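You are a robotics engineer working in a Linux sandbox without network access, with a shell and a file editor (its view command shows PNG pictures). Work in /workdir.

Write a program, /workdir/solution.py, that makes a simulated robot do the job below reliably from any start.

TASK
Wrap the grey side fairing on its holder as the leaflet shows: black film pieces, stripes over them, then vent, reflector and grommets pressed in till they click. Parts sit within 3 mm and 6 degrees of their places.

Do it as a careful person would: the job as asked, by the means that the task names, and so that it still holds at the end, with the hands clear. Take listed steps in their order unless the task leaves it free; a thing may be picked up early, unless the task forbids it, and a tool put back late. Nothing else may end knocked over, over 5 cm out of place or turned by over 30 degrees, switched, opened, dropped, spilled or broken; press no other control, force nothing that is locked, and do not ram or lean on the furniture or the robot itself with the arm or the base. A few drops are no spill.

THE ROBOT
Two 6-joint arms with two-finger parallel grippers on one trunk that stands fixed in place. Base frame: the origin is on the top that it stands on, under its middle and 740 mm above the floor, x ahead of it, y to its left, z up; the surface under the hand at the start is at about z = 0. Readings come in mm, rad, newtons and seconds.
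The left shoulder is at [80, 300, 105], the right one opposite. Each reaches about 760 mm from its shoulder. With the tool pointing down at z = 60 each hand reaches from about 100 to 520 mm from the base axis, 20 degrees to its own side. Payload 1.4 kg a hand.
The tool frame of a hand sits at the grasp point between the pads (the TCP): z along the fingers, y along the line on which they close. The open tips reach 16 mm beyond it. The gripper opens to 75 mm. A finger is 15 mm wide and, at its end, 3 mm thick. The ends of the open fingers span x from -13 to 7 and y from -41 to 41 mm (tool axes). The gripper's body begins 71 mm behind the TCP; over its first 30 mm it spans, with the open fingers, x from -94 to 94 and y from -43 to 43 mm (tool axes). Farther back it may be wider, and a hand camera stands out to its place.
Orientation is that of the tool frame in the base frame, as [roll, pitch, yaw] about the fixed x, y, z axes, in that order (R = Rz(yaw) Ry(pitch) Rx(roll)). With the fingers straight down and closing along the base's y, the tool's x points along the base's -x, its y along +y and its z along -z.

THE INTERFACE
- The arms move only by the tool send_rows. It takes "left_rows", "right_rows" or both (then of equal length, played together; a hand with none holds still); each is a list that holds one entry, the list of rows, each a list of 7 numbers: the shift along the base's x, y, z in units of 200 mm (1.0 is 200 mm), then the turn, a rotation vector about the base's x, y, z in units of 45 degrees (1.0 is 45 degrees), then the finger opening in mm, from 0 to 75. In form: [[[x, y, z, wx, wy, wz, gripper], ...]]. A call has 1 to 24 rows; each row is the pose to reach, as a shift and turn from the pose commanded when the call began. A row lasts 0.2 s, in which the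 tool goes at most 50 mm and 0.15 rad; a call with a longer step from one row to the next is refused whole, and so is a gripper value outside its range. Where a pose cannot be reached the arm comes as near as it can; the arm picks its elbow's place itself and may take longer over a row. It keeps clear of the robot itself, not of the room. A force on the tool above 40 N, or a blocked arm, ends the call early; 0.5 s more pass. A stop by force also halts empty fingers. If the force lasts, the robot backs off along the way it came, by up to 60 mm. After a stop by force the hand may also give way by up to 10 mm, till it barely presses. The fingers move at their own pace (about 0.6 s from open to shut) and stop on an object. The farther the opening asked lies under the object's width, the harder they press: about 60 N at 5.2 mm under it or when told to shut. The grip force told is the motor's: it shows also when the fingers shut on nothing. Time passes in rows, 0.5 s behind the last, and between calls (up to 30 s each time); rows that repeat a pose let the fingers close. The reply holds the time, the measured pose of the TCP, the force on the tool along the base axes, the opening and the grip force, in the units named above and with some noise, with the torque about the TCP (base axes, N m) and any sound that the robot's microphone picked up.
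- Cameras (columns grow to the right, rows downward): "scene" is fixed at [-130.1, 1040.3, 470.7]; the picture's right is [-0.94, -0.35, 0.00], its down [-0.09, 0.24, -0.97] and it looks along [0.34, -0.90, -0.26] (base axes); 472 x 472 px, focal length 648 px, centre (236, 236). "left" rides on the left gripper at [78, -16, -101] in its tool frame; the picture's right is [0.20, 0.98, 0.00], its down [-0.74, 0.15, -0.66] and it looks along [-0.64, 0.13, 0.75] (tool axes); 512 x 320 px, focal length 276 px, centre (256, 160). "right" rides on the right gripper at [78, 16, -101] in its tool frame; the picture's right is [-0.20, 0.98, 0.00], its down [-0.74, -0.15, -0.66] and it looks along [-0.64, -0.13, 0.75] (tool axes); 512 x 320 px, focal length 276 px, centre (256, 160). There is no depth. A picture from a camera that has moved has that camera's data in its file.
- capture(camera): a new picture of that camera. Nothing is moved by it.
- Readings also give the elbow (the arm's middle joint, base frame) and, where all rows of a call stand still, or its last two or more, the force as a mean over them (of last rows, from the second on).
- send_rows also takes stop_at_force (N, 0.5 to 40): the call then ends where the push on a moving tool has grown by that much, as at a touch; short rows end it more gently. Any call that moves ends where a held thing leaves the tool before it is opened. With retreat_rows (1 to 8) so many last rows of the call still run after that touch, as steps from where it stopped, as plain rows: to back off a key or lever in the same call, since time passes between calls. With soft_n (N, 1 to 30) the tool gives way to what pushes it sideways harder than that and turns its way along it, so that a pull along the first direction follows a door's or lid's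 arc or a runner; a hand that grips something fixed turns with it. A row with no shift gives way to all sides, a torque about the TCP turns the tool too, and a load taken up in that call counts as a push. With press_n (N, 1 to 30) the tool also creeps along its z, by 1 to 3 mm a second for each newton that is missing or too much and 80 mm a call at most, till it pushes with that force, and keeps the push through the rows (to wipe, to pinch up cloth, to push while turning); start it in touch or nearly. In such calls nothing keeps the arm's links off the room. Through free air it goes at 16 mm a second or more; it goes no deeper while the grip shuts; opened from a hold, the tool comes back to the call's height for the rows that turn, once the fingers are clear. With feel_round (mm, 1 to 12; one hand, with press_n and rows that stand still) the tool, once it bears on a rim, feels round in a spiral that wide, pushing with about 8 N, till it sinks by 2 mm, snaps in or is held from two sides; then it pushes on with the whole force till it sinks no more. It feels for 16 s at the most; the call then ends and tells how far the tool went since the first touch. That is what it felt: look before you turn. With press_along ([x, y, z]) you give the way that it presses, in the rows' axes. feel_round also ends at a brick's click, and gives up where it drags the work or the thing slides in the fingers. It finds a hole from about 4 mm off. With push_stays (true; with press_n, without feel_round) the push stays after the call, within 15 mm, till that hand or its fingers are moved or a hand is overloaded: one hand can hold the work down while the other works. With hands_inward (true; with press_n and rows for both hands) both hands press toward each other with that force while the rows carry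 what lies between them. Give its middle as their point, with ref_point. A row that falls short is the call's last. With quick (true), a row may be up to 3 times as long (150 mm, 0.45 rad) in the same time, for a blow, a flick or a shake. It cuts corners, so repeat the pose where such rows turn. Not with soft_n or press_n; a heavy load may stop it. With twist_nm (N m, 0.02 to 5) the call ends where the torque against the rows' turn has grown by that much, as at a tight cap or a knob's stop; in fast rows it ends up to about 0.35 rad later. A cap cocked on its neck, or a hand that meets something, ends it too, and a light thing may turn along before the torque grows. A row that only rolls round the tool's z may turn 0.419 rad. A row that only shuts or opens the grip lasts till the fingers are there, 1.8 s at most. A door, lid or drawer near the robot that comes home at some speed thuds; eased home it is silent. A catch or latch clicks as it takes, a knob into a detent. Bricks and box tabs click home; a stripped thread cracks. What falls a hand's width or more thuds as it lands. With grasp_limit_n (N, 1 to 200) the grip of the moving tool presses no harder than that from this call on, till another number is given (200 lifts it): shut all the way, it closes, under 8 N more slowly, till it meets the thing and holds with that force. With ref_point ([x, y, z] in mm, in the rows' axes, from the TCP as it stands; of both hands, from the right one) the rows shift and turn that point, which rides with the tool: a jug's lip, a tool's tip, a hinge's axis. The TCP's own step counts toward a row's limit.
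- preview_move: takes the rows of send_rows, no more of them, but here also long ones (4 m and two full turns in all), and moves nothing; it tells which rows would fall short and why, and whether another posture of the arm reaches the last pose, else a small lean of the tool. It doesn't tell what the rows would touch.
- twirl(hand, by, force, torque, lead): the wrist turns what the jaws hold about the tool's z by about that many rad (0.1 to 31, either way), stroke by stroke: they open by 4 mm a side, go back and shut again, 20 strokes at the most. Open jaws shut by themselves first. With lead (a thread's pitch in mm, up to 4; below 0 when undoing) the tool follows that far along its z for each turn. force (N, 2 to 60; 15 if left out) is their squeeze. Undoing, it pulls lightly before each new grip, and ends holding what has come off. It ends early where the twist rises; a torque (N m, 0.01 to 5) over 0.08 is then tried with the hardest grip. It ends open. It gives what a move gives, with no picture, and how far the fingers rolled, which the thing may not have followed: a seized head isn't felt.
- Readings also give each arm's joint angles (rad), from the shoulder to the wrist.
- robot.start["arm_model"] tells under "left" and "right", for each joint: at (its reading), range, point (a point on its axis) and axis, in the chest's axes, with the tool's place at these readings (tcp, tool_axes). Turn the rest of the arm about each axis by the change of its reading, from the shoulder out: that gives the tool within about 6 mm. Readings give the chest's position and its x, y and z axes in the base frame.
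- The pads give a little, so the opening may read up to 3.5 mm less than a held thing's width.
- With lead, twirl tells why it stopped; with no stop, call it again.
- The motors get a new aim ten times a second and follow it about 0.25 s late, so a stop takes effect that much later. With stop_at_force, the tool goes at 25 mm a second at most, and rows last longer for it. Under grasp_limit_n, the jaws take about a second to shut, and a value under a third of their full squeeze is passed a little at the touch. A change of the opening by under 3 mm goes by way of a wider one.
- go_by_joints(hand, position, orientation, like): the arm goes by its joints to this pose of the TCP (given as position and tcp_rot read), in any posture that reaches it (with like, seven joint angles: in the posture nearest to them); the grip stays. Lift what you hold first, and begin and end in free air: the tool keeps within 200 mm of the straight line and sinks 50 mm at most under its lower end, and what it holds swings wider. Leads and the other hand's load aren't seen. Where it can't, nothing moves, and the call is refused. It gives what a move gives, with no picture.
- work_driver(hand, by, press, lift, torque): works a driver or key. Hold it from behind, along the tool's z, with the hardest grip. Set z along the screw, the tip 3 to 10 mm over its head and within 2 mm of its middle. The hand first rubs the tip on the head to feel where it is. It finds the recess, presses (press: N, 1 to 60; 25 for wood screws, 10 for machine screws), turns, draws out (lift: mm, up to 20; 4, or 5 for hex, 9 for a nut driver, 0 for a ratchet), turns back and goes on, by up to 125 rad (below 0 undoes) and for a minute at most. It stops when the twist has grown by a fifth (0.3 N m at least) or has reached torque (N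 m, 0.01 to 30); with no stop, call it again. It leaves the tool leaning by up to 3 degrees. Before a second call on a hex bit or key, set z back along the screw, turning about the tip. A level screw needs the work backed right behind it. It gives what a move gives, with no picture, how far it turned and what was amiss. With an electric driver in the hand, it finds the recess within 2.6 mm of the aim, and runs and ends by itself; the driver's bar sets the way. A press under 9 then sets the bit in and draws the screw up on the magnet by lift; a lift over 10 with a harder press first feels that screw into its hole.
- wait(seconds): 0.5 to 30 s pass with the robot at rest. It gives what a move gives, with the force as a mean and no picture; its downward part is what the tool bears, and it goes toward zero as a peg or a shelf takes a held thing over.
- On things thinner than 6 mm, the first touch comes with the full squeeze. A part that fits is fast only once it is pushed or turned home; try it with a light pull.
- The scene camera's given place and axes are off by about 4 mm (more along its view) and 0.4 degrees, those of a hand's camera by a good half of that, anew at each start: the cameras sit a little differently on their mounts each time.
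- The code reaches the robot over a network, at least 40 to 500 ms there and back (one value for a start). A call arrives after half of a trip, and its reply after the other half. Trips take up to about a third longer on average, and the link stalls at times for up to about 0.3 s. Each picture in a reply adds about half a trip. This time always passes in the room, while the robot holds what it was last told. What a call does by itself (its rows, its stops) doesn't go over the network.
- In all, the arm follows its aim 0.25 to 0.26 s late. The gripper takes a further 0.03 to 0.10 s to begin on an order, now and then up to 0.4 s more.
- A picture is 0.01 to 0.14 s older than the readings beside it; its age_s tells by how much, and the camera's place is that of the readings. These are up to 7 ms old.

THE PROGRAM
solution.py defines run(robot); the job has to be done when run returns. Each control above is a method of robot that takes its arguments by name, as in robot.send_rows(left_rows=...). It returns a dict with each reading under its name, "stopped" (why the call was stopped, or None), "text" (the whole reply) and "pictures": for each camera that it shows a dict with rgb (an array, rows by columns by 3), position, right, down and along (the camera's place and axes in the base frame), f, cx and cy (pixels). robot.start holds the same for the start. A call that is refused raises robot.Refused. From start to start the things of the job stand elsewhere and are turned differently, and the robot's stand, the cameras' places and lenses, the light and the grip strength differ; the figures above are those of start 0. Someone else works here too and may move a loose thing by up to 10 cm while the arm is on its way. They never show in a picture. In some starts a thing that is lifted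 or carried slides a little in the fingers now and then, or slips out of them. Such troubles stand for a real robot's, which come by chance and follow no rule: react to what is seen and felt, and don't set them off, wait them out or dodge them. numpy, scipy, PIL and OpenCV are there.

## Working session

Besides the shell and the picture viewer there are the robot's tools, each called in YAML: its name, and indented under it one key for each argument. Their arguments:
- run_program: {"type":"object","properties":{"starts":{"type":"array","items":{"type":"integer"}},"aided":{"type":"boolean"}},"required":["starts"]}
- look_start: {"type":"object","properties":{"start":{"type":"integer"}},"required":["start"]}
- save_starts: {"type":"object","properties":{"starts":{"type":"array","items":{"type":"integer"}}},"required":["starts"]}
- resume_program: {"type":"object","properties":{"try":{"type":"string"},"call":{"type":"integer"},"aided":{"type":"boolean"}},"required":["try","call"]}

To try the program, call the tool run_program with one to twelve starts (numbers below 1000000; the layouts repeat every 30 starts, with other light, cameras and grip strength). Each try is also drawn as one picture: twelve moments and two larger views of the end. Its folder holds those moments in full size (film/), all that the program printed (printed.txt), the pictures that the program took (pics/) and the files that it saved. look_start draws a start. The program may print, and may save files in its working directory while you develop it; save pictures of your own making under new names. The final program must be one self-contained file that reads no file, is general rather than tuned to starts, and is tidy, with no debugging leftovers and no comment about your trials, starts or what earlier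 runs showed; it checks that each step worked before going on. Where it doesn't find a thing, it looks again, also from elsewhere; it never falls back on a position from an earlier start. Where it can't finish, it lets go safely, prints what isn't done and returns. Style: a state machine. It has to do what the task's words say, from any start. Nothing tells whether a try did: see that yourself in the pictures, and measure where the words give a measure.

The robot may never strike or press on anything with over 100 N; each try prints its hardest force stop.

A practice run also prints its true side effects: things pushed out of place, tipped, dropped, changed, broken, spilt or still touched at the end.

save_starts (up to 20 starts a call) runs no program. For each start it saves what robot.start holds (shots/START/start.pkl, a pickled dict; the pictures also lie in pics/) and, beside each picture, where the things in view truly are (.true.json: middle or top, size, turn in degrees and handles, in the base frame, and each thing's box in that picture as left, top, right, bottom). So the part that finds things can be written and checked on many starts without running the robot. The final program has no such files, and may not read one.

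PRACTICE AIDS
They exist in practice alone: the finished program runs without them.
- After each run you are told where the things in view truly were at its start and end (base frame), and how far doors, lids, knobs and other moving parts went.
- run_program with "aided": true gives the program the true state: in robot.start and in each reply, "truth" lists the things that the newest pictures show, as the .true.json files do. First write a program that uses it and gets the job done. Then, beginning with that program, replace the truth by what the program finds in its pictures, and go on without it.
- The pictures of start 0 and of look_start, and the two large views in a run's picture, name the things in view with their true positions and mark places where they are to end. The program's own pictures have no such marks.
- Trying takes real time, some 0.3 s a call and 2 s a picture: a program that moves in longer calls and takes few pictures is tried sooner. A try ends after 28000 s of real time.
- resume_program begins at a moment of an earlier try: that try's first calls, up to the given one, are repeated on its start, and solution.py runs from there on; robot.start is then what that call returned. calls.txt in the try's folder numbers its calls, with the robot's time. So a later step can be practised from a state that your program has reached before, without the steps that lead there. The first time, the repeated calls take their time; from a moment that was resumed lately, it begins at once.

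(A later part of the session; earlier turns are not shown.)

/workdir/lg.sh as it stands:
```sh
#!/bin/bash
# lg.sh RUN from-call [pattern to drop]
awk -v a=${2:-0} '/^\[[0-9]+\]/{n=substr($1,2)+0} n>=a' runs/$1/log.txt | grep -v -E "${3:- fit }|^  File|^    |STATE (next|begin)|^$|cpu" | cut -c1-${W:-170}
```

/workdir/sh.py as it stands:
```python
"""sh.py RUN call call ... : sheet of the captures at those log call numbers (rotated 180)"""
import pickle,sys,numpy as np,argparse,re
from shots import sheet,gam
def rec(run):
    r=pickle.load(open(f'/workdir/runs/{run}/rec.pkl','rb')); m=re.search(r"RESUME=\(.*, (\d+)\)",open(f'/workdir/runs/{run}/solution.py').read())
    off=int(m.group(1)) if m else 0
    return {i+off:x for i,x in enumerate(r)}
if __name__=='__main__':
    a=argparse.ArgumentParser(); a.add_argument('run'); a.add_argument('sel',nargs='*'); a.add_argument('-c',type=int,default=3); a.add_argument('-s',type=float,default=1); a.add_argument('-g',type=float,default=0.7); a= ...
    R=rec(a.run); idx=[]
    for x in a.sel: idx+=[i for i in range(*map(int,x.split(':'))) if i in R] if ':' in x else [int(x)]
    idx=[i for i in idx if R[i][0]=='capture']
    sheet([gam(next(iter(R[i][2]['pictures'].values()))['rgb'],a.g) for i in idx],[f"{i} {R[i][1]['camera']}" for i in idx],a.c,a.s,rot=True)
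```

```bash
cd /workdir; ls runs | tail -15; for s in 30 40; do echo == $s; W=120 ./lg.sh 035_start$s 0 ' fit |STATE|!' | head -150; done
```

```text
034_start70
034_start82
034_start9
035_start11
035_start20
035_start3
035_start30
035_start39
035_start40
035_start55
035_start6
035_start61
035_start67
035_start73
035_start82
== 30
[0] cwd /workdir/runs/035_start30
[52] plan tapered film edge 1 pitch [50. 40. 35. 30. 20. 35. 40. 40.] roll [0. 0. 0. 0. 0. 0. 0. 1.] skew -20 side -1
[54] see_block True moved [ 2.75 -3.86 -5.46] tool off [-23.15  15.06  26.74]
[56] see_block True moved [-0.22  0.92  0.21] tool off [ 1.15 -0.77 -0.14]
[65] lags [1, 1, 1, 3, 1]
[69] meas L0.70 r0 tip  -2.7  -0.4 tab  -2.7  -0.4   0.8 hd  0.1 sl 27 off [0. 0. 0.] skew -20 F
[71] meas L0.60 r0 tip   1.1  -1.3 tab  -0.2  -0.3  -0.2 hd -0.7 sl 15 off [ 2.4  0.  -0.2] skew -20 F
[73] meas L0.50 r0 tip   1.0   2.3 tab  -0.4   0.7  -0.9 hd  0.3 sl  4 off [ 1.  -0.7 -0.3] skew -19 F
[75] meas L0.50 r1 tip   1.7   1.0 tab   0.1  -0.1  -4.7 hd  0.5 sl -1 off [ 0.6 -2.4 -0.3] skew -20 F
[78] meas L0.70 r1 tip  -0.4  -1.1 tab  -1.9  -1.3  -1.3 hd -0.3 sl 25 off [ 0.6 -2.4 -0.3] skew -20 F
[80] meas L0.60 r0 tip  -0.6   1.3 tab  -2.0   0.1  -1.0 hd  0.2 sl 15 off [ 0.3 -1.  -0.6] skew -19 F
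[82] meas L0.50 r0 tip   2.1   2.1 tab   0.1   1.2  -4.1 hd  0.0 sl  1 off [ 0.2 -1.4 -0.4] skew -20 F
[85] meas L0.70 r0 tip   1.7   0.7 tab  -0.3   1.0  -1.8 hd -0.5 sl 24 off [ 0.2 -1.4 -0.4] skew -20 F
[87] meas L0.60 r0 tip   0.7   3.6 tab  -0.8   1.9  -1.5 hd  0.3 sl 14 off [-0.9 -1.2 -0.5] skew -19 F
[89] meas L0.60 r1 tip   0.1   1.7 tab  -1.6   0.7  -2.0 hd  0.3 sl 13 off [-1.  -2.  -0.5] skew -19 F
[91] meas L0.60 r2 tip  -0.4   0.6 tab  -1.9   0.7  -1.3 hd -0.0 sl 14 off [-0.2 -3.1 -0.6] skew -20 F
[93] meas L0.50 r0 tip   4.9  -0.2 tab   3.0   0.1  -5.1 hd -0.4 sl -0 off [ 1.  -3.1 -0.6] skew -20 F
[96] meas L0.70 r0 tip   2.7  -0.4 tab   1.1  -0.9  -1.5 hd  0.2 sl 24 off [ 1.  -3.1 -0.6] skew -20 F
[98] meas L0.60 r0 tip   1.3  -0.6 tab  -0.1   0.1  -0.5 hd -0.5 sl 15 off [-0.3 -1.  -0.5] skew -20 F
[100] meas L0.50 r0 tip   2.7   2.3 tab   0.7   2.0  -3.2 hd -0.1 sl  2 off [-0.6 -1.1 -0.3] skew -19 F
[103] meas L0.70 r0 tip  -0.1   2.4 tab  -0.3   1.5   0.7 hd  0.4 sl 28 off [-0.6 -1.1 -0.3] skew -19 F
[105] meas L0.60 r0 tip   1.5   2.4 tab   0.2   2.1  -0.4 hd -0.1 sl 15 off [ 0.7 -0.9 -0.3] skew -20 F
[107] meas L0.60 r1 tip   3.8   2.3 tab   1.0   2.2  -4.4 hd -0.2 sl 11 off [-0.4 -2.   0. ] skew -20 F
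[109] meas L0.60 r2 tip   1.9   2.0 tab  -0.8   1.1  -4.2 hd  0.3 sl 11 off [-3.4 -2.4 -0.7] skew -19 F
[111] meas L0.60 r3 tip  -2.7   1.0 tab  -4.6   0.8  -2.1 hd  0.4 sl 13 off [-5.4 -1.2 -1.1] skew -20 F
[113] meas L0.60 r4 tip  -1.6   2.1 tab  -3.2   2.9  -1.8 hd  0.1 sl 13 off [-2.  -0.6 -0.5] skew -20 F
[115] meas L0.60 r5 tip  -1.1  -0.0 tab  -2.0   1.5  -2.4 hd -0.1 sl 10 off [ 0.4 -2.4 -0.3] skew -20 F
[117] meas L0.50 r0 tip   5.6  -0.6 tab   3.6   0.7  -2.6 hd -0.7 sl  3 off [ 2.9 -2.4  0.4] skew -20 F
[120] meas L0.70 r0 tip   0.5  -3.5 tab   1.1  -1.9   1.4 hd -0.9 sl 27 off [ 2.9 -2.4  0.4] skew -20 F
[122] meas L0.60 r0 tip   1.3   0.4 tab   0.9   0.3   1.3 hd -0.2 sl 17 off [ 2.7 -0.9  0.6] skew -19 F
[124] meas L0.50 r0 tip   0.6   1.5 tab  -0.2   0.7   0.7 hd  0.4 sl  5 off [ 0.7 -2.   1.1] skew -19 F
[126] meas L0.50 r1 tip   0.1   0.2 tab  -0.5   0.2   0.6 hd  0.1 sl  5 off [ 0.1 -2.1  1.2] skew -19 F
[128] meas L0.42 r0 tip   0.6   0.8 tab  -0.5   0.6  -3.1 hd  0.1 sl -0 off [ 0.4 -2.3  1.1] skew -20 F
[130] meas L0.34 r0 tip   0.1   0.9 tab  -0.5   1.4  -2.7 hd -0.1 sl -1 off [ 0.4 -1.7  1. ] skew -20 F
[132] meas L0.26 r0 tip   0.2   1.1 tab  -0.2   1.0  -3.3 hd  0.0 sl -1 off [ 0.4 -2.6  0.5] skew -20 F
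[134] meas L0.18 r0 tip   0.5   0.3 tab   0.4   1.4  -4.0 hd -0.5 sl -1 off [ 0.4 -2.9  0. ] skew -20 F
[136] meas L0.10 r0 tip   2.8  -0.6 tab   2.6   1.1  -4.9 hd -0.8 sl -1 off [ 0.4 -6.9  1.2] skew -20 F
[138] meas L0.00 r0 tip   0.5   0.1 tab   0.5   0.5  -1.8 hd -0.2 sl -1 off [  0.4 -11.7   2.7] skew -20 F
[142] dab right 4 off [ 8.9   8.85 -0.47] lean 15 force [ 2.9 -0.9  3.4]
[156] dab right 24 off [ 2.12 -5.66 -5.77] lean 15 force [ 0.9 -0.2  1.2]
[160] measure FAILED
[162] measure FAILED
[165] measure FAILED
[168] measure FAILED
[168] Traceback (most recent call last):
<run_path>.Trouble: the tapered film is not to be seen on the fairing
== 40
[0] cwd /workdir/runs/035_start40
[49] plan tapered film edge 1 pitch [35. 35. 35. 35. 35. 35. 35. 35.] roll [0. 0. 0. 0. 0. 0. 0. 0.] skew 10 side 1
[51] see_block True moved [ 1.13 -1.58 -1.62] tool off [-24.88  -2.97  18.78]
[53] see_block True moved [ 0.61  1.51 -0.  ] tool off [ 0.14 -1.32  0.15]
[63] lags [3, 1, 2, 0, 1]
[67] meas L0.70 r0 tip   2.4   0.6 tab  -1.5   1.5  -5.5 hd -1.4 sl 19 off [0. 0. 0.] skew 10 F
[69] meas L0.60 r0 tip  -2.1   8.0 tab  -3.9   1.0  -3.2 hd  2.2 sl 11 off [-3.  -0.6  0.6] skew 11 F
[71] meas L0.60 r1 tip  -3.0   1.7 tab  -5.0  -1.2  -2.6 hd  0.6 sl 12 off [-2.2 -2.4  0.8] skew 9 F
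[73] meas L0.60 r2 tip  -0.7   0.8 tab  -2.8  -0.6  -2.7 hd  0.2 sl 12 off [-0.4 -1.2  1.6] skew 9 F
[75] meas L0.50 r0 tip   0.1   2.0 tab  -1.2   1.3  -3.1 hd -0.0 sl  1 off [-1.  -0.1  1.7] skew 9 F
[77] meas L0.42 r0 tip  -0.8   2.5 tab  -1.7   1.7  -3.2 hd -0.1 sl -0 off [-1.   1.1  1.6] skew 9 F
[80] meas L0.70 r0 tip   0.1   2.9 tab  -2.7   3.3  -2.9 hd -0.7 sl 23 off [-1.   1.1  1.6] skew 9 F
[82] meas L0.60 r0 tip  -0.9   3.5 tab  -2.9   1.6  -2.3 hd  0.1 sl 13 off [-1.6 -0.7  2.1] skew 9 F
[84] meas L0.60 r1 tip  -1.4   0.6 tab  -3.5  -0.8  -3.3 hd  0.3 sl 11 off [-1.5 -1.4  2.2] skew 9 F
[86] meas L0.60 r2 tip  -1.6   1.2 tab  -2.9   0.3  -0.6 hd -0.1 sl 15 off [-0.7 -2.   1.7] skew 9 F
[88] meas L0.50 r0 tip   1.9  -0.1 tab   0.6  -0.9  -1.9 hd  0.1 sl  3 off [ 1.7 -2.3  2.2] skew 9 F
[90] meas L0.42 r0 tip   0.9   2.4 tab   0.1   1.7  -1.1 hd  0.0 sl  0 off [1.7 0.  2.4] skew 9 F
[92] meas L0.34 r0 tip   0.9   2.5 tab   0.6   1.8  -1.8 hd  0.2 sl -1 off [1.7 0.3 2.7] skew 9 F
[94] meas L0.26 r0 tip   1.0   2.5 tab   0.8   1.5  -1.7 hd  0.2 sl -1 off [1.7 0.4 3. ] skew 9 F
[96] meas L0.18 r0 tip   0.9   2.5 tab   0.9   1.6  -0.5 hd  0.2 sl -0 off [1.7 0.4 3.1] skew 9 F
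[98] meas L0.10 r0 tip   1.0   2.7 tab   1.1   1.8   0.2 hd  0.3 sl -0 off [1.7 0.4 2.6] skew 9 F
[101] meas L0.70 r0 tip   1.4   2.6 tab  -0.2   1.6  -1.3 hd -0.8 sl 24 off [1.7 0.4 2.6] skew 9 F
[103] meas L0.60 r0 tip   0.4   3.6 tab  -0.9  -0.2  -0.5 hd  0.6 sl 15 off [ 1.1 -2.4  3.5] skew 10 F
[105] meas L0.60 r1 tip   0.4   2.1 tab  -0.7  -0.9  -0.1 hd  0.6 sl 15 off [ 0.7 -2.3  3.7] skew 9 F
[107] meas L0.50 r0 tip   0.3   0.5 tab  -1.0  -0.4  -0.2 hd  0.0 sl  5 off [ 0.8 -1.5  3.7] skew 9 F
[109] meas L0.42 r0 tip  -1.4   1.1 tab  -1.8   0.5   0.2 hd -0.0 sl  0 off [ 0.2 -0.5  3.8] skew 8 F
[111] meas L0.34 r0 tip  -1.4   1.1 tab  -1.6   0.7   0.2 hd  0.0 sl -0 off [0.2 0.7 4. ] skew 8 F
[113] meas L0.26 r0 tip  -1.2   1.2 tab  -1.2   0.5  -0.0 hd  0.2 sl -1 off [0.2 1.  4. ] skew 8 F
[115] meas L0.18 r0 tip  -1.2   1.1 tab  -1.1   0.6   0.7 hd  0.1 sl -0 off [0.2 1.3 3.9] skew 8 F
[117] meas L0.10 r0 tip  -1.1   1.0 tab  -0.9   0.8   1.6 hd  0.0 sl -0 off [0.2 1.7 3.7] skew 8 F
[119] meas L0.00 r0 tip  -1.2   1.1 tab  -1.1   1.0   1.8 hd  0.0 sl -0 off [0.2 1.6 3.6] skew 8 F
[123] dab right 4 off [ 2.77 -1.71  0.34] lean 15 force [ 1.3 -0.2  6.5]
[137] dab right 24 off [ 1.47 -2.96  0.01] lean 15 force [-1.7 -1.3  5.9]
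[141] FINAL tapered film x y deg [-0.77  0.68  0.49] corner 1.6
[142] plan red stripe edge 1 pitch [35. 35. 35. 35. 35. 35. 35. 40.] roll [0. 0. 0. 0. 0. 0. 0. 0.] skew 0 side -1
[144] see_block True moved [-0.34  0.33  2.54] tool off [-23.78  -0.33  15.72]
[146] see_block True moved [ 0.71 -1.04  0.3 ] tool off [-1.09  0.7  -0.47]
[156] lags [0, 0, 1, 0, 1]
[160] meas L0.70 r0 tip   0.7   0.7 tab   1.1  -0.8   0.6 hd  1.1 sl 34 off [0. 0. 0.] skew 0 F
[162] meas L0.60 r0 tip  -1.4   0.4 tab  -1.1   0.1   0.6 hd  0.0 sl 28 off [-0.8  2.8 -1.8] skew -1 F
[164] meas L0.50 r0 tip   0.2   1.4 tab   0.4   0.8   0.6 hd  0.4 sl 22 off [-0.4  3.2 -2.9] skew -1 F
[166] meas L0.42 r0 tip   0.2   0.6 tab   0.4   0.7   0.6 hd -0.3 sl 18 off [-0.5  3.6 -3.9] skew -1 F
[168] meas L0.34 r0 tip   0.7   1.6 tab   0.8   1.1   0.5 hd  0.4 sl 13 off [-0.1  3.8 -4. ] skew -1 F
[170] meas L0.34 r1 tip   0.5   1.5 tab   0.6   1.0   0.5 hd  0.4 sl 13 off [ 0.5  3.8 -4. ] skew -2 F
[172] meas L0.26 r0 tip   0.4   1.6 tab   0.4   1.5   0.4 hd  0.0 sl 10 off [ 0.4  4.2 -4. ] skew -2 F
[174] meas L0.26 r1 tip   0.4   1.5 tab   0.5   1.8   0.5 hd -0.5 sl 10 off [ 0.6  3.5 -4. ] skew -2 F
[176] meas L0.26 r2 tip   0.5   1.9 tab   0.4   0.9   0.4 hd  0.9 sl 10 off [ 1.4  2.4 -4. ] skew -2 F
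[178] meas L0.26 r3 tip   0.4   1.4 tab   0.5   1.9   0.5 hd -0.5 sl 10 off [ 1.8  2.3 -4. ] skew -2 F
[180] meas L0.26 r4 tip   0.5   1.7 tab   0.4   1.0   0.3 hd  0.5 sl 10 off [ 1.4  2.5 -3.9] skew -2 F
[182] meas L0.26 r5 tip   0.4   1.5 tab   0.5   1.7   0.5 hd -0.3 sl 10 off [ 1.3  2.8 -4. ] skew -2 F
[184] meas L0.18 r0 tip  -0.3   1.7 tab  -0.3   1.4   0.4 hd  0.2 sl  5 off [ 1.   2.8 -4. ] skew -2 F
[186] meas L0.18 r1 tip  -0.3   1.3 tab  -0.3   1.9   0.5 hd -0.6 sl  5 off [ 2.2  1.7 -4. ] skew -2 F
[188] meas L0.18 r2 tip   0.1   1.5 tab  -0.1   0.6   0.3 hd  0.8 sl  6 off [ 3.   1.1 -3.5] skew -2 F
[190] meas L0.18 r3 tip   0.1   1.3 tab   0.1   1.2   0.4 hd -0.0 sl  5 off [ 3.9  2.1 -4. ] skew -2 F
[192] meas L0.10 r0 tip  -0.7   0.1 tab  -0.8   0.1  -0.0 hd -0.1 sl  1 off [ 3.2  2.7 -4. ] skew -2 F
[194] meas L0.00 r0 tip  -0.9  -0.8 tab  -0.9  -0.5  -0.1 hd -0.3 sl -0 off [ 3.2  2.  -4. ] skew -2 F
[197] dab right 2 off [ 1.97 -2.97  0.51] lean 15 force [ 1.2 -1.1  5.2]
[205] dab right 5 off [ 3.4  -6.15  0.22] lean 15 force [ 0.6 -2.3  5.7]
[209] FINAL red stripe x y deg [-0.83  0.07 -1.51] corner 1.4
[210] plan pointed film edge 1 pitch [35. 35. 35. 35. 35. 40. 45. 50.] roll [0. 0. 0. 0. 0. 0. 0. 0.] skew 0 side -1
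[212] see_block True moved [ 1.4   1.86 -2.2 ] tool off [-26.08  -2.76  19.85]
[214] see_block True moved [0.26 0.69 1.53] tool off [-0.05 -0.1  -1.99]
[224] lags [8, 3, 1, 3, 0]
[228] meas L0.70 r0 tip  -5.5  -3.6 tab  -5.4  -3.0   0.0 hd -0.4 sl 37 off [0. 0. 0.] skew 0 F
[230] meas L0.60 r0 tip  -2.2   0.7 tab  -2.3   1.7  -0.3 hd -0.5 sl 30 off [4.5 3.7 0.4] skew 0 F
[232] meas L0.50 r0 tip   0.1   0.2 tab  -0.3   0.8  -0.9 hd -0.3 sl 23 off [6.5 2.2 1.2] skew 1 F
[234] meas L0.42 r0 tip  -1.8  -1.0 tab  -2.1  -0.7  -0.6 hd  0.0 sl 19 off [5.8 1.9 1.8] skew 1 F
[236] meas L0.34 r0 tip  -1.2  -0.7 tab  -1.1  -0.5   0.2 hd -0.1 sl 16 off [6.3 1.7 2.4] skew 1 F
[238] meas L0.26 r0 tip  -0.6  -0.2 tab  -0.4  -0.3   0.5 hd  0.2 sl 13 off [6.9 1.6 2.9] skew 1 F
[240] meas L0.18 r0 tip   0.2  -0.6 tab   0.4  -0.2   0.7 hd -0.4 sl  9 off [7.2 1.6 3.1] skew 1 F
[242] meas L0.10 r0 tip  -0.2   0.4 tab  -0.2   0.1  -0.2 hd  0.3 sl  3 off [6.7 1.7 3.3] skew 2 F
[244] meas L0.00 r0 tip  -1.2   0.4 tab  -1.0   0.0   1.4 hd  0.3 sl  1 off [6.7 1.9 3.4] skew 2 F
[247] dab right 2 off [3.35 2.3  1.34] lean 30 force [1.  1.7 6.5]
[259] dab right 16 off [2.15 0.31 0.24] lean 15 force [-0.2  1.1  5.7]
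[263] FINAL pointed film x y deg [-4.32 -0.02  1.12] corner 5.0
```

```bash
cd /workdir; W=130 ./lg.sh 035_start30 66 'STATE|!|fit fit_block' | head -70; cat mx.py; cat ck.py
```

```text
[69]    fit fit_fairing 111/137 [ 0.64  1.2   0.23 -0.02 -0.03 -0.33]
[69] meas L0.70 r0 tip  -2.7  -0.4 tab  -2.7  -0.4   0.8 hd  0.1 sl 27 off [0. 0. 0.] skew -20 F
[71]    fit fit_fairing 109/138 [-0.04 -0.03  0.01 -0.04  0.01 -0.  ]
[71] meas L0.60 r0 tip   1.1  -1.3 tab  -0.2  -0.3  -0.2 hd -0.7 sl 15 off [ 2.4  0.  -0.2] skew -20 F
[73]    fit fit_fairing 110/145 [ 0.13  0.25  0.38  0.17 -0.06  0.06]
[73] meas L0.50 r0 tip   1.0   2.3 tab  -0.4   0.7  -0.9 hd  0.3 sl  4 off [ 1.  -0.7 -0.3] skew -19 F
[75]    fit fit_fairing 111/144 [-0.   -0.08 -0.19 -0.03  0.03 -0.04]
[75] meas L0.50 r1 tip   1.7   1.0 tab   0.1  -0.1  -4.7 hd  0.5 sl -1 off [ 0.6 -2.4 -0.3] skew -20 F
[78]    fit fit_fairing 113/142 [-0.17  0.12  0.05  0.03  0.01  0.08]
[78] meas L0.70 r1 tip  -0.4  -1.1 tab  -1.9  -1.3  -1.3 hd -0.3 sl 25 off [ 0.6 -2.4 -0.3] skew -20 F
[80]    fit fit_fairing 109/143 [-0.05 -0.13 -0.17 -0.06  0.06 -0.03]
[80] meas L0.60 r0 tip  -0.6   1.3 tab  -2.0   0.1  -1.0 hd  0.2 sl 15 off [ 0.3 -1.  -0.6] skew -19 F
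[82]    fit fit_fairing 110/150 [ 0.08  0.23  0.21  0.06 -0.06  0.03]
[82] meas L0.50 r0 tip   2.1   2.1 tab   0.1   1.2  -4.1 hd  0.0 sl  1 off [ 0.2 -1.4 -0.4] skew -20 F
[85]    fit fit_fairing 113/142 [-0.46 -0.13 -0.08  0.01 -0.03 -0.05]
[85] meas L0.70 r0 tip   1.7   0.7 tab  -0.3   1.0  -1.8 hd -0.5 sl 24 off [ 0.2 -1.4 -0.4] skew -20 F
[87]    fit fit_fairing 111/144 [-0.   -0.05 -0.05 -0.04  0.03  0.  ]
[87] meas L0.60 r0 tip   0.7   3.6 tab  -0.8   1.9  -1.5 hd  0.3 sl 14 off [-0.9 -1.2 -0.5] skew -19 F
[89]    fit fit_fairing 110/144 [ 0.04  0.03  0.06  0.02 -0.03  0.01]
[89] meas L0.60 r1 tip   0.1   1.7 tab  -1.6   0.7  -2.0 hd  0.3 sl 13 off [-1.  -2.  -0.5] skew -19 F
[91]    fit fit_fairing 112/144 [-0.03  0.01 -0.07  0.01  0.    0.  ]
[91] meas L0.60 r2 tip  -0.4   0.6 tab  -1.9   0.7  -1.3 hd -0.0 sl 14 off [-0.2 -3.1 -0.6] skew -20 F
[93]    fit fit_fairing 108/149 [ 0.04  0.03  0.08  0.   -0.02  0.01]
[93] meas L0.50 r0 tip   4.9  -0.2 tab   3.0   0.1  -5.1 hd -0.4 sl -0 off [ 1.  -3.1 -0.6] skew -20 F
[96]    fit fit_fairing 112/142 [-0.37 -0.35 -0.37 -0.13  0.11 -0.08]
[96] meas L0.70 r0 tip   2.7  -0.4 tab   1.1  -0.9  -1.5 hd  0.2 sl 24 off [ 1.  -3.1 -0.6] skew -20 F
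[98]    fit fit_fairing 111/144 [ 0.25  0.19  0.2   0.09 -0.07  0.06]
[98] meas L0.60 r0 tip   1.3  -0.6 tab  -0.1   0.1  -0.5 hd -0.5 sl 15 off [-0.3 -1.  -0.5] skew -20 F
[100]    fit fit_fairing 112/148 [-0.06 -0.07 -0.05 -0.05  0.02 -0.02]
[100] meas L0.50 r0 tip   2.7   2.3 tab   0.7   2.0  -3.2 hd -0.1 sl  2 off [-0.6 -1.1 -0.3] skew -19 F
[103]    fit fit_fairing 114/142 [-0.13  0.04 -0.39 -0.07  0.07  0.06]
[103] meas L0.70 r0 tip  -0.1   2.4 tab  -0.3   1.5   0.7 hd  0.4 sl 28 off [-0.6 -1.1 -0.3] skew -19 F
[105]    fit fit_fairing 115/143 [ 0.11  0.04  0.05  0.03  0.01 -0.04]
[105] meas L0.60 r0 tip   1.5   2.4 tab   0.2   2.1  -0.4 hd -0.1 sl 15 off [ 0.7 -0.9 -0.3] skew -20 F
[107]    fit fit_fairing 113/142 [-0.03 -0.06 -0.02 -0.04 -0.03  0.02]
[107] meas L0.60 r1 tip   3.8   2.3 tab   1.0   2.2  -4.4 hd -0.2 sl 11 off [-0.4 -2.   0. ] skew -20 F
[109]    fit fit_fairing 114/143 [0.09 0.13 0.18 0.08 0.01 0.02]
[109] meas L0.60 r2 tip   1.9   2.0 tab  -0.8   1.1  -4.2 hd  0.3 sl 11 off [-3.4 -2.4 -0.7] skew -19 F
[111]    fit fit_fairing 117/143 [-0.02  0.01  0.03  0.03 -0.02  0.  ]
[111] meas L0.60 r3 tip  -2.7   1.0 tab  -4.6   0.8  -2.1 hd  0.4 sl 13 off [-5.4 -1.2 -1.1] skew -20 F
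[113]    fit fit_fairing 113/142 [ 0.16  0.19  0.21  0.09 -0.04  0.03]
[113] meas L0.60 r4 tip  -1.6   2.1 tab  -3.2   2.9  -1.8 hd  0.1 sl 13 off [-2.  -0.6 -0.5] skew -20 F
[115]    fit fit_fairing 115/144 [-0.14 -0.2  -0.17 -0.11  0.01 -0.02]
[115] meas L0.60 r5 tip  -1.1  -0.0 tab  -2.0   1.5  -2.4 hd -0.1 sl 10 off [ 0.4 -2.4 -0.3] skew -20 F
[117]    fit fit_fairing 111/150 [ 0.07  0.15  0.19  0.12 -0.02  0.02]
[117] meas L0.50 r0 tip   5.6  -0.6 tab   3.6   0.7  -2.6 hd -0.7 sl  3 off [ 2.9 -2.4  0.4] skew -20 F
[120]    fit fit_fairing 113/142 [-0.08 -0.02 -0.14 -0.01  0.   -0.01]
[120] meas L0.70 r0 tip   0.5  -3.5 tab   1.1  -1.9   1.4 hd -0.9 sl 27 off [ 2.9 -2.4  0.4] skew -20 F
[122]    fit fit_fairing 111/141 [-0.2  -0.18 -0.25 -0.1   0.06 -0.04]
[122] meas L0.60 r0 tip   1.3   0.4 tab   0.9   0.3   1.3 hd -0.2 sl 17 off [ 2.7 -0.9  0.6] skew -19 F
[124]    fit fit_fairing 112/149 [ 0.11  0.15  0.24  0.07 -0.05  0.05]
[124] meas L0.50 r0 tip   0.6   1.5 tab  -0.2   0.7   0.7 hd  0.4 sl  5 off [ 0.7 -2.   1.1] skew -19 F
[126]    fit fit_fairing 111/149 [-0.1  -0.09 -0.15 -0.03  0.03 -0.03]
[126] meas L0.50 r1 tip   0.1   0.2 tab  -0.5   0.2   0.6 hd  0.1 sl  5 off [ 0.1 -2.1  1.2] skew -19 F
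[128]    fit fit_fairing 116/151 [ 0.14  0.1   0.1  -0.03 -0.    0.03]
[128] meas L0.42 r0 tip   0.6   0.8 tab  -0.5   0.6  -3.1 hd  0.1 sl -0 off [ 0.4 -2.3  1.1] skew -20 F
[130]    fit fit_fairing 114/147 [ 0.46 -0.67  0.08  0.   -0.04 -0.39]
[130] meas L0.34 r0 tip   0.1   0.9 tab  -0.5   1.4  -2.7 hd -0.1 sl -1 off [ 0.4 -1.7  1. ] skew -20 F
[132]    fit fit_fairing 111/145 [ 0.02 -0.1  -0.14 -0.02 -0.01  0.05]
[132] meas L0.26 r0 tip   0.2   1.1 tab  -0.2   1.0  -3.3 hd  0.0 sl -1 off [ 0.4 -2.6  0.5] skew -20 F
[134]    fit fit_fairing 105/145 [ 0.24  1.32  2.31  2.12 -0.41  0.86]
[134] meas L0.18 r0 tip   0.5   0.3 tab   0.4   1.4  -4.0 hd -0.5 sl -1 off [ 0.4 -2.9  0. ] skew -20 F
[136]    fit fit_fairing 114/135 [ 0.45  0.84  3.83  3.58 -0.27 -0.14]
[136] meas L0.10 r0 tip   2.8  -0.6 tab   2.6   1.1  -4.9 hd -0.8 sl -1 off [ 0.4 -6.9  1.2] skew -20 F
[138]    fit fit_fairing 130/176 [-0.3   0.88  4.87  5.31 -0.37  0.01]
[138] meas L0.00 r0 tip   0.5   0.1 tab   0.5   0.5  -1.8 hd -0.2 sl -1 off [  0.4 -11.7   2.7] skew -20 F
[142] dab right 4 off [ 8.9   8.85 -0.47] lean 15 force [ 2.9 -0.9  3.4]
[156] dab right 24 off [ 2.12 -5.66 -5.77] lean 15 force [ 0.9 -0.2  1.2]
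[160]    fit fit_fairing 26/170 [-4.52 -1.74 -2.57  0.26  3.07  0.83]
[160] measure FAILED
"""mx.py [-c cols] [-s scale] [-z x,y,w,h] run:call ... -> v/m.png"""
import sys,argparse,numpy as np
from sh import rec
from shots import sheet,gam
a=argparse.ArgumentParser(); a.add_argument('sel',nargs='*'); a.add_argument('-c',type=int,default=3); a.add_argument('-s',type=float,default=1); a.add_argument('-g',type=float,default=0.6); a.add_argument('-z',default=None); a=a.parse_args()
ims,names=[],[]; C={}
for s in a.sel:
    run,calls=s.split(':'); R=C.setdefault(run,None) or rec(run); C[run]=R
    for c in calls.split(','):
        for i in (range(int(c.split('-')[0]),int(c.split('-')[1])+1) if '-' in c else [int(c)]):
            if i in R and R[i][0]=='capture':
                im=gam(next(iter(R[i][2]['pictures'].values()))['rgb'],a.g)[::-1,::-1]
                if a.z: x,y,w,h=map(int,a.z.split(',')); im=im[y:y+h,x:x+w]
                ims.append(np.ascontiguousarray(im)); names.append(f'{run.split("start")[-1]}:{i}')
sheet(ims,names,a.c,a.s)
"""load(RUN) -> (namespace, {call: job loader}, rec)"""
import pickle,io,runpy,os,sys,numpy as np,core
from sh import rec
class FR:
    class Refused(Exception): pass
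def job(run,call):
    ck=pickle.load(open(f'/workdir/runs/{run}/ck.pkl','rb')); call=max(k for k in ck if k<=call)
    class U(pickle.Unpickler):
        def persistent_load(s,p): return FR() if p=='robot' else core.FILMS[p[1]] if p[0]=='film' else core.PARTS[p[1]] if p[0]=='part' else getattr(core,p[1])
    return U(io.BytesIO(ck[call])).load()
def view(J,R,call):
    """the view of that capture, with the arms as they stood"""
    for a in J.cell.arms.values():
        a.take_in(R[max(k for k in R if k<call and R[k][0]!='capture')][2])
    h=R[call][1]['camera']; pic=R[call][2]['pictures'][h]
    v=J.cell.arms[h].view_of(pic); v.rgb=pic['rgb']; return v
```

```bash
cd /workdir; for s in 11 20 3; do echo == $s; W=110 ./lg.sh 035_start$s 0 ' fit |STATE|!|see_block' | head -48; done
```

```text
== 11
[0] cwd /workdir/runs/035_start11
[51] plan long film edge 1 pitch [35. 35. 35. 35. 35. 35. 35. 35.] roll [0. 0. 0. 0. 0. 0. 0. 0.] skew 0 side 
[66] lags [3, 2, 2, 0, 1]
[70] meas L0.70 r0 tip  -2.0  -1.5 tab  -3.1  -1.4  -0.1 hd  1.0 sl 24 off [0. 0. 0.] skew 0 F
[72] meas L0.60 r0 tip   0.4  -0.7 tab  -1.3   0.9  -0.3 hd -0.1 sl 14 off [1.3 1.6 0.6] skew -1 F
[74] meas L0.50 r0 tip   0.3  -2.5 tab  -0.8   0.0  -0.9 hd -1.0 sl  1 off [0.3 0.9 0.9] skew -1 F
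[77] meas L0.70 r0 tip  -6.5  -2.5 tab   0.1  -1.1   1.1 hd -0.4 sl 15 off [0.3 0.9 0.9] skew -1 F
[79] meas L0.70 r1 tip  -1.5   1.4 tab   3.9  -1.1  -1.6 hd  0.9 sl 10 off [7.2 0.5 1.3] skew -0 F
[81] meas L0.70 r2 tip  -3.9  -0.1 tab   2.2   0.1   2.4 hd -1.6 sl 19 off [7.8 0.6 2. ] skew -1 F
[83] meas L0.60 r0 tip   0.3   0.2 tab   8.1  -3.2   0.4 hd -0.0 sl  3 off [10.6 -1.7  1.1] skew 0 F
[85] meas L0.60 r1 tip  -0.3   0.4 tab   4.0  -1.8   1.9 hd -1.0 sl  9 off [ 9.9 -2.6  1.4] skew 0 F
[87] meas L0.60 r2 tip   0.1   0.3 tab   4.6  -3.3   1.2 hd -0.9 sl  9 off [11.1 -3.7  0.6] skew 1 F
[89] meas L0.60 r3 tip   0.1   0.2 tab   4.1  -4.2   1.3 hd -1.5 sl 10 off [11.2 -6.4 -0.2] skew 2 F
[91] meas L0.60 r4 tip  -0.2   0.1 tab   2.0  -1.2   0.4 hd -1.6 sl 10 off [ 11.  -10.1  -1.2] skew 4 F
[93] meas L0.50 r0 tip   3.7  -1.5 tab   5.9  -1.2  -0.4 hd -2.8 sl  1 off [ 10.3 -13.4  -1.9] skew 5 F
[97] measure FAILED
[99] measure FAILED
[101] measure FAILED
[103] measure FAILED
[105] measure FAILED
[105] Traceback (most recent call last):
<run_path>.Trouble: the long film is not to be seen on the fairing
== 20
[0] cwd /workdir/runs/035_start20
[50] plan long film edge 1 pitch [35. 35. 35. 35. 40. 45. 55. 40.] roll [0. 0. 0. 0. 0. 0. 0. 0.] skew 20 side
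[64] lags [2, 0, 1, 2, 1]
[68] meas L0.70 r0 tip  -1.7  -1.2 tab  -3.0  -3.2  -0.7 hd  2.3 sl 22 off [0. 0. 0.] skew 20 F
[70] meas L0.60 r0 tip  -0.1  -2.5 tab  -1.5   2.6  -0.0 hd -0.8 sl 11 off [1.6 4.4 0.4] skew 17 F
[72] meas L0.60 r1 tip  -0.8  -0.4 tab  -2.0   2.8  -0.2 hd -0.7 sl 11 off [0.6 6.  0.4] skew 18 F
[74] meas L0.60 r2 tip  -1.4  -0.0 tab  -2.0   1.3   0.1 hd -0.2 sl 10 off [1.  4.7 0.5] skew 19 F
[76] meas L0.60 r3 tip  -0.1   1.2 tab  -1.0   1.1  -0.3 hd -0.2 sl 11 off [2.6 4.1 0.8] skew 19 F
[78] meas L0.50 r0 tip  -0.1   2.0 tab  -0.8   0.9  -1.0 hd  0.2 sl  0 off [2.2 2.9 0.8] skew 20 F
[80] meas L0.42 r0 tip  -0.0   2.3 tab  -0.8   1.1  -0.3 hd  0.4 sl -0 off [2.2 2.6 1.2] skew 20 F
[82] meas L0.34 r0 tip  -0.2   2.3 tab  -0.5   1.1   0.2 hd  0.5 sl -0 off [2.2 1.6 1.2] skew 20 F
[84] meas L0.26 r0 tip   0.2   2.4 tab   0.0   1.2   0.9 hd  0.5 sl -0 off [2.2 1.4 1.5] skew 20 F
[87] measure FAILED
[89] measure FAILED
[91] measure FAILED
[94] measure FAILED
[97] measure FAILED
[97] Traceback (most recent call last):
<run_path>.Trouble: the long film is not to be seen on the fairing
== 3
[0] cwd /workdir/runs/035_start3
[52] plan long film edge 1 pitch [35. 35. 35. 35. 35. 35. 35. 35.] roll [0. 0. 0. 0. 0. 0. 0. 0.] skew 0 side 
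[67] lags [4, 1, 1, 1, 0]
[71] meas L0.70 r0 tip  -4.4   2.2 tab  -4.7   0.7   0.0 hd  1.1 sl 23 off [0. 0. 0.] skew 0 F
[73] meas L0.70 r1 tip  -0.8  -1.5 tab  -0.8  -0.3   0.7 hd -0.0 sl 25 off [ 4.2 -1.   0.7] skew -1 F
[75] meas L0.60 r0 tip   3.0   1.1 tab   2.2   2.7  -0.1 hd  0.1 sl 11 off [5.5 1.2 0.7] skew -1 F
[77] meas L0.60 r1 tip   1.2  -0.1 tab   0.1   1.4  -1.6 hd  0.5 sl  9 off [2.4 0.4 1.3] skew -1 F
[79] meas L0.60 r2 tip  -1.6  -3.0 tab  -1.6   0.5  -0.1 hd -0.4 sl 10 off [1.4 1.  1.9] skew -2 F
[81] meas L0.60 r3 tip  -1.1  -0.5 tab  -1.6   1.7  -1.1 hd -0.3 sl 10 off [3.4 1.7 2.2] skew -1 F
[83] meas L0.50 r0 tip   1.5   1.5 tab   1.1   1.5  -0.7 hd  0.2 sl  1 off [4.2 1.7 2.5] skew -1 F
[86] meas L0.70 r0 tip  -3.1   6.6 tab   0.2   0.8   4.4 hd  3.0 sl 28 off [4.2 1.7 2.5] skew -1 F
[88] meas L0.70 r1 tip   1.4  -3.5 tab   2.9  -1.5   2.2 hd -0.3 sl 25 off [ 8.1 -1.5  1.9] skew -4 F
[90] meas L0.60 r0 tip   3.0   0.2 tab   2.4   2.1   1.1 hd -0.4 sl 14 off [7.2 2.1 1.3] skew -4 F
[92] meas L0.60 r1 tip  -0.3   0.7 tab  -1.2   1.1  -2.1 hd  0.6 sl  8 off [3.  0.5 1.4] skew -3 F
[94] meas L0.50 r0 tip  -1.5   1.3 tab  -1.7   3.0  -0.9 hd -0.7 sl  1 off [2.1 1.2 2.2] skew -4 F
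[96] meas L0.42 r0 tip  -1.7   1.1 tab  -2.0   2.3  -0.4 hd -0.6 sl  0 off [ 2.1 -0.4  2.2] skew -4 F
[98] meas L0.34 r0 tip  -1.6   1.1 tab  -1.7   2.7  -0.5 hd -0.7 sl -1 off [ 2.1 -1.1  2.4] skew -4 F
[100] meas L0.26 r0 tip  -1.7   1.1 tab  -1.4   2.5   1.0 hd -0.7 sl -0 off [ 2.1 -2.1  2.5] skew -4 F
[102] meas L0.18 r0 tip  -1.6   1.3 tab  -1.0   2.4   1.9 hd -0.4 sl -0 off [ 2.1 -1.5  2.6] skew -4 F
[104] meas L0.10 r0 tip  -1.7   1.3 tab  -1.3   2.2   1.0 hd -0.4 sl -0 off [ 2.1 -1.6  2.2] skew -4 F
[106] meas L0.00 r0 tip  -1.7   1.4 tab  -1.4   2.2   1.1 hd -0.4 sl -1 off [ 2.1 -1.3  2.2] skew -4 F
[108] meas L0.00 r1 tip  -1.5   1.3 tab  -1.3   2.3   0.6 hd -0.4 sl -1 off [ 2.1 -0.9  2.7] skew -4 F
[110] meas L0.00 r2 tip  -1.5   1.3 tab  -1.2   2.4   1.1 hd -0.5 sl -0 off [ 2.1 -0.6  2.9] skew -4 F
[112] meas L0.00 r3 tip  -1.6   1.2 tab  -1.3   2.5   1.1 hd -0.5 sl -0 off [ 2.1 -0.6  2.6] skew -4 F
[114] meas L0.00 r4 tip  -1.6   1.2 tab  -1.4   2.4   1.1 hd -0.5 sl -0 off [ 2.1 -0.3  2.6] skew -4 F
[116] meas L0.00 r5 tip  -1.6   1.0 tab  -1.4   2.4   0.4 hd -0.6 sl -1 off [ 2.1 -0.8  2.3] skew -4 F
[118] meas L0.00 r6 tip  -1.5   0.8 tab  -1.3   2.6   0.4 hd -0.7 sl -1 off [ 2.1 -0.8  2.4] skew -4 F
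[120] meas L0.00 r7 tip  -1.4   0.8 tab  -1.1   2.7   0.5 hd -0.8 sl -1 off [ 2.1 -1.3  2.2] skew -4 F
[122] meas L0.00 r8 tip  -1.7   0.9 tab  -1.5   2.6   0.3 hd -0.7 sl -1 off [ 2.1 -1.1  2.4] skew -4 F
[124] meas L0.00 r9 tip  -1.6   0.9 tab  -1.4   2.5   0.9 hd -0.7 sl -1 off [ 2.1 -1.   2.5] skew -4 F
[126] meas L0.00 r10 tip  -1.7   0.9 tab  -1.5   2.5   0.6 hd -0.7 sl -1 off [ 2.1 -1.3  2.5] skew -4 F
[130] dab left 5 off [ 2.1   0.36 -0.18] lean 0 force [-0.8 -0.7  6.3]
[145] dab left 25 off [ 2.67  0.76 -1.  ] lean 0 force [-1.9 -1.1  5.7]
[148] FINAL long film x y deg [-1.07  1.88 -0.29] corner 3.1
[149] plan teal stripe edge 1 pitch [35. 35. 35. 35. 35. 35. 35. 35.] roll [0. 0. 0. 0. 0. 0. 0. 0.] skew -10 
[164] lags [1, 1, 2, 1, 3]
[168] meas L0.70 r0 tip  -4.6   2.5 tab  -4.2   2.0   0.5 hd  0.7 sl 36 off [0. 0. 0.] skew -10 F
[170] meas L0.60 r0 tip  -0.7  -1.1 tab  -0.3  -0.6   0.8 hd -0.3 sl 28 off [ 2.9 -1.8  0.3] skew -11 F
[172] meas L0.50 r0 tip  -0.7   0.9 tab  -0.3  -0.1   0.8 hd  0.9 sl 21 off [ 2.9 -1.7  0.5] skew -10 F
[174] meas L0.42 r0 tip  -0.8  -1.1 tab  -0.6  -1.6   0.8 hd  0.4 sl 16 off [ 2.7 -1.3  0.4] skew -11 F
[176] meas L0.34 r0 tip  -1.3  -0.5 tab  -1.1  -0.3   1.0 hd  0.0 sl 11 off [ 1.8 -0.6 -0.3] skew -12 F
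[178] meas L0.34 r1 tip  -1.0  -1.3 tab  -0.9  -1.0   0.9 hd -0.1 sl 11 off [ 2.1 -0.4 -0.4] skew -12 F
[180] meas L0.34 r2 tip  -0.4  -0.6 tab  -0.3  -0.4   0.9 hd -0.0 sl 11 off [ 3.   0.2 -0.4] skew -12 F
[182] meas L0.26 r0 tip  -0.4   0.8 tab  -0.3   0.6   1.1 hd  0.3 sl  6 off [ 2.7  0.5 -0.8] skew -12 F
[184] meas L0.18 r0 tip  -0.7   0.7 tab  -0.6   0.4   0.5 hd  0.2 sl  0 off [ 1.5 -0.4 -1. ] skew -12 F
[186] meas L0.10 r0 tip  -0.7   0.7 tab  -0.7   0.5   0.6 hd  0.1 sl  0 off [ 1.5 -0.3 -1.6] skew -12 F
[188] meas L0.00 r0 tip  -0.8   0.9 tab  -0.8  -0.1   0.3 hd  0.6 sl  0 off [ 1.5 -0.1 -1.6] skew -12 F
[191] dab left 3 off [ 2.52 -0.51  0.04] lean 0 force [-1.8  0.   4.9]
```

```bash
cd /workdir; for s in 3 6 82 61 67 73; do echo == $s; W=150 ./lg.sh 035_start$s 0 ' fit |STATE' | awk '/plan short/{p=1} /plan (long|teal|red|poi)/{p=0} p' | head -22; done
```

```text
== 3
[204] plan short film edge 1 pitch [35. 35. 35. 35. 35. 35. 40. 40.] roll [0. 0. 0. 0. 0. 0. 0. 0.] skew -20 side 1
[206] see_block True moved [ 0.81 -1.88  0.63] tool off [-24.31  11.89  17.24]
[208] see_block True moved [-0.92 -1.12  0.35] tool off [ 1.87  1.17 -0.72]
[214]   ! send_rows ['right_rows'] stopped in row 11 (right hand): the held thing left the tool; the commanded pose is now the measured one
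[218] Traceback (most recent call last):
<run_path>.Trouble: the short film is still on its liner
== 6
[214] plan short film edge 1 pitch [35. 35. 35. 35. 40. 50. 55. 60.] roll [0. 0. 0. 0. 0. 0. 0. 0.] skew -10 side 1
[216] see_block True moved [-0.24 -2.38 -0.23] tool off [-21.69   9.32  18.26]
[218] see_block True moved [-0.53  0.    0.38] tool off [-0.13 -0.63 -2.21]
[223]   ! send_rows ['right_rows'] stopped in row 12 (right hand): the held thing left the tool; the commanded pose is now the measured one
[227] Traceback (most recent call last):
<run_path>.Trouble: the short film is still on its liner
== 82
[105] plan short film edge 1 pitch [35. 35. 35. 35. 35. 35. 40. 45.] roll [0. 0. 0. 0. 0. 0. 0. 0.] skew -30 side 1
[107] see_block True moved [ 1.05 -0.46 -3.69] tool off [-24.31  12.15  20.38]
[109] see_block True moved [-0.32  0.43  0.86] tool off [-0.35 -0.11 -1.61]
[116]   ! send_rows ['right_rows'] stopped in row 5 (right hand): the held thing left the tool; the commanded pose is now the measured one
[119] Traceback (most recent call last):
<run_path>.Trouble: the short film is still on its liner
== 61
[111] plan short film edge 1 pitch [35. 35. 35. 35. 40. 45. 50. 55.] roll [0. 0. 0. 0. 0. 0. 0. 0.] skew 0 side 1
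[113] see_block True moved [-0.14 -1.36 -3.05] tool off [-26.34  -0.61  15.63]
[115] see_block True moved [-0.2   0.84  0.13] tool off [-1.67  0.74 -1.48]
[124] lags [10, 1, 1, 0, 2]
[128] meas L0.70 r0 tip  -3.9 -10.1 tab  -0.2  -4.2   1.3 hd -8.1 sl 37 off [0. 0. 0.] skew 0 F
[130] meas L0.70 r1 tip   0.0   0.5 tab  -0.6  -0.3  -0.9 hd  0.1 sl 32 off [-0.1  4.5 -1.4] skew 9 F
[132] meas L0.60 r0 tip   1.1   0.0 tab   0.5  -0.4  -0.9 hd -0.1 sl 27 off [ 1.2  4.1 -0.9] skew 9 F
[134] meas L0.50 r0 tip   0.2  -0.4 tab  -0.3  -1.0  -0.8 hd  0.4 sl 22 off [-0.1  2.4 -0.3] skew 9 F
[136] meas L0.42 r0 tip   0.9  -0.5 tab   0.1  -0.7  -1.7 hd -0.1 sl 17 off [0.9 3.  0.5] skew 9 F
[138] meas L0.34 r0 tip   0.9   0.8 tab   0.5   0.1  -0.9 hd  0.5 sl 14 off [1.5 3.9 0.5] skew 9 F
[140] meas L0.26 r0 tip   1.1   1.2 tab   0.7   1.3  -1.6 hd -0.2 sl  9 off [2.  4.1 0.8] skew 8 F
[142] meas L0.26 r1 tip   1.1   0.8 tab   1.1   0.4  -0.3 hd -0.1 sl 11 off [1.5 4.1 0.8] skew 8 F
[144] meas L0.26 r2 tip   1.1   0.2 tab   1.0  -0.3  -0.3 hd  0.1 sl 11 off [2.1 2.8 1.4] skew 9 F
[146] meas L0.18 r0 tip   0.8  -1.3 tab   0.6  -1.6  -0.2 hd  0.3 sl  8 off [2.1 3.  1.6] skew 8 F
[148] meas L0.18 r1 tip   0.5  -0.3 tab   0.2  -0.4  -1.1 hd -0.0 sl  7 off [2.8 4.3 1.5] skew 8 F
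[150] meas L0.10 r0 tip   0.2   0.5 tab  -0.1   0.5  -1.6 hd -0.2 sl  2 off [1.9 3.8 1.5] skew 8 F
[152] meas L0.00 r0 tip   0.3   0.1 tab   0.2   0.2  -0.6 hd -0.2 sl  0 off [1.9 4.1 1.5] skew 8 F
[155] dab left 1 off [ 0.48 -0.06  1.55] lean 45 force [ 0.6 -4.3  5.7]
[167] dab left 16 off [ 3.6  -0.68 -0.77] lean 15 force [-0.9 -1.5  5.8]
[171] FINAL short film x y deg [ 0.13  0.24 -0.26] corner 0.7
== 67
[110] plan short film edge 1 pitch [35. 35. 35. 35. 40. 40. 40. 45.] roll [0. 0. 0. 0. 0. 0. 0. 0.] skew -30 side 1
[112] see_block True moved [ 2.   -1.07 -1.37] tool off [-23.64  14.55  14.63]
[114] see_block True moved [ 1.55  0.98 -0.08] tool off [-2.06  1.12  0.23]
[125] lags [9, 21, 0, 1, 3]
[129] meas L0.70 r0 tip   2.6   2.0 tab   1.6   2.7  -1.1 hd  1.1 sl 30 off [0. 0. 0.] skew -30 F
[131] meas L0.60 r0 tip  -1.1  -3.2 tab  -0.5  -3.2   0.0 hd -1.8 sl 25 off [-1.5 -1.2  0.8] skew -31 F
[133] meas L0.50 r0 tip  -1.7  -0.5 tab  -1.8  -2.7   0.2 hd  1.1 sl 21 off [-1.6 -0.   0.4] skew -29 F
[135] meas L0.42 r0 tip   0.6  -1.1 tab   0.5  -3.2   0.2 hd  1.0 sl 18 off [-0.1  0.   0.5] skew -30 F
[137] meas L0.34 r0 tip  -0.1  -0.9 tab  -0.1  -2.3   0.3 hd  0.5 sl 15 off [-1.2  0.4  0.5] skew -32 F
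[139] meas L0.26 r0 tip  -0.3  -0.5 tab  -0.1  -0.9  -0.0 hd -0.5 sl 11 off [-1.   0.8  0.6] skew -32 F
[141] meas L0.18 r0 tip  -1.0   0.3 tab  -1.0  -0.7   0.1 hd  0.4 sl  8 off [-1.1  0.8  0.7] skew -32 F
[143] meas L0.18 r1 tip   0.1  -0.6 tab   0.2  -1.2   0.3 hd -0.1 sl  8 off [0.2 1.  0.8] skew -32 F
[145] meas L0.10 r0 tip  -0.1  -0.5 tab  -0.1  -1.1  -0.0 hd  0.1 sl  5 off [-0.1  1.1  0.8] skew -32 F
[147] meas L0.00 r0 tip  -0.2  -0.5 tab  -0.3  -0.8  -0.3 hd  0.0 sl  2 off [0.2 1.3 1. ] skew -32 F
[147] Traceback (most recent call last):
<run_path>.Trouble: the left arm cannot reach the short film
== 73
[114] plan short film edge 1 pitch [40. 40. 40. 40. 40. 55. 60. 65.] roll [0. 0. 0. 0. 0. 0. 0. 0.] skew 0 side 1
[116] see_block True moved [ 1.57 -2.29 -0.42] tool off [-25.95   2.5   18.01]
[118] see_block True moved [-1.08  1.24  0.84] tool off [ 1.49 -1.14 -0.23]
[128] lags [8, 21, 0, 0, 1]
[132] measure FAILED
[134] measure FAILED
[136] measure FAILED
[139] measure FAILED
[139] Traceback (most recent call last):
<run_path>.Trouble: the short film is not to be seen on the fairing
```

```bash
cd /workdir; python3 mx.py -c 3 -s 1 035_start61:113,115,124,128,130,140 035_start73:118,128,132 035_start3:208,218 035_start67:125
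```

```text
(no output)
```

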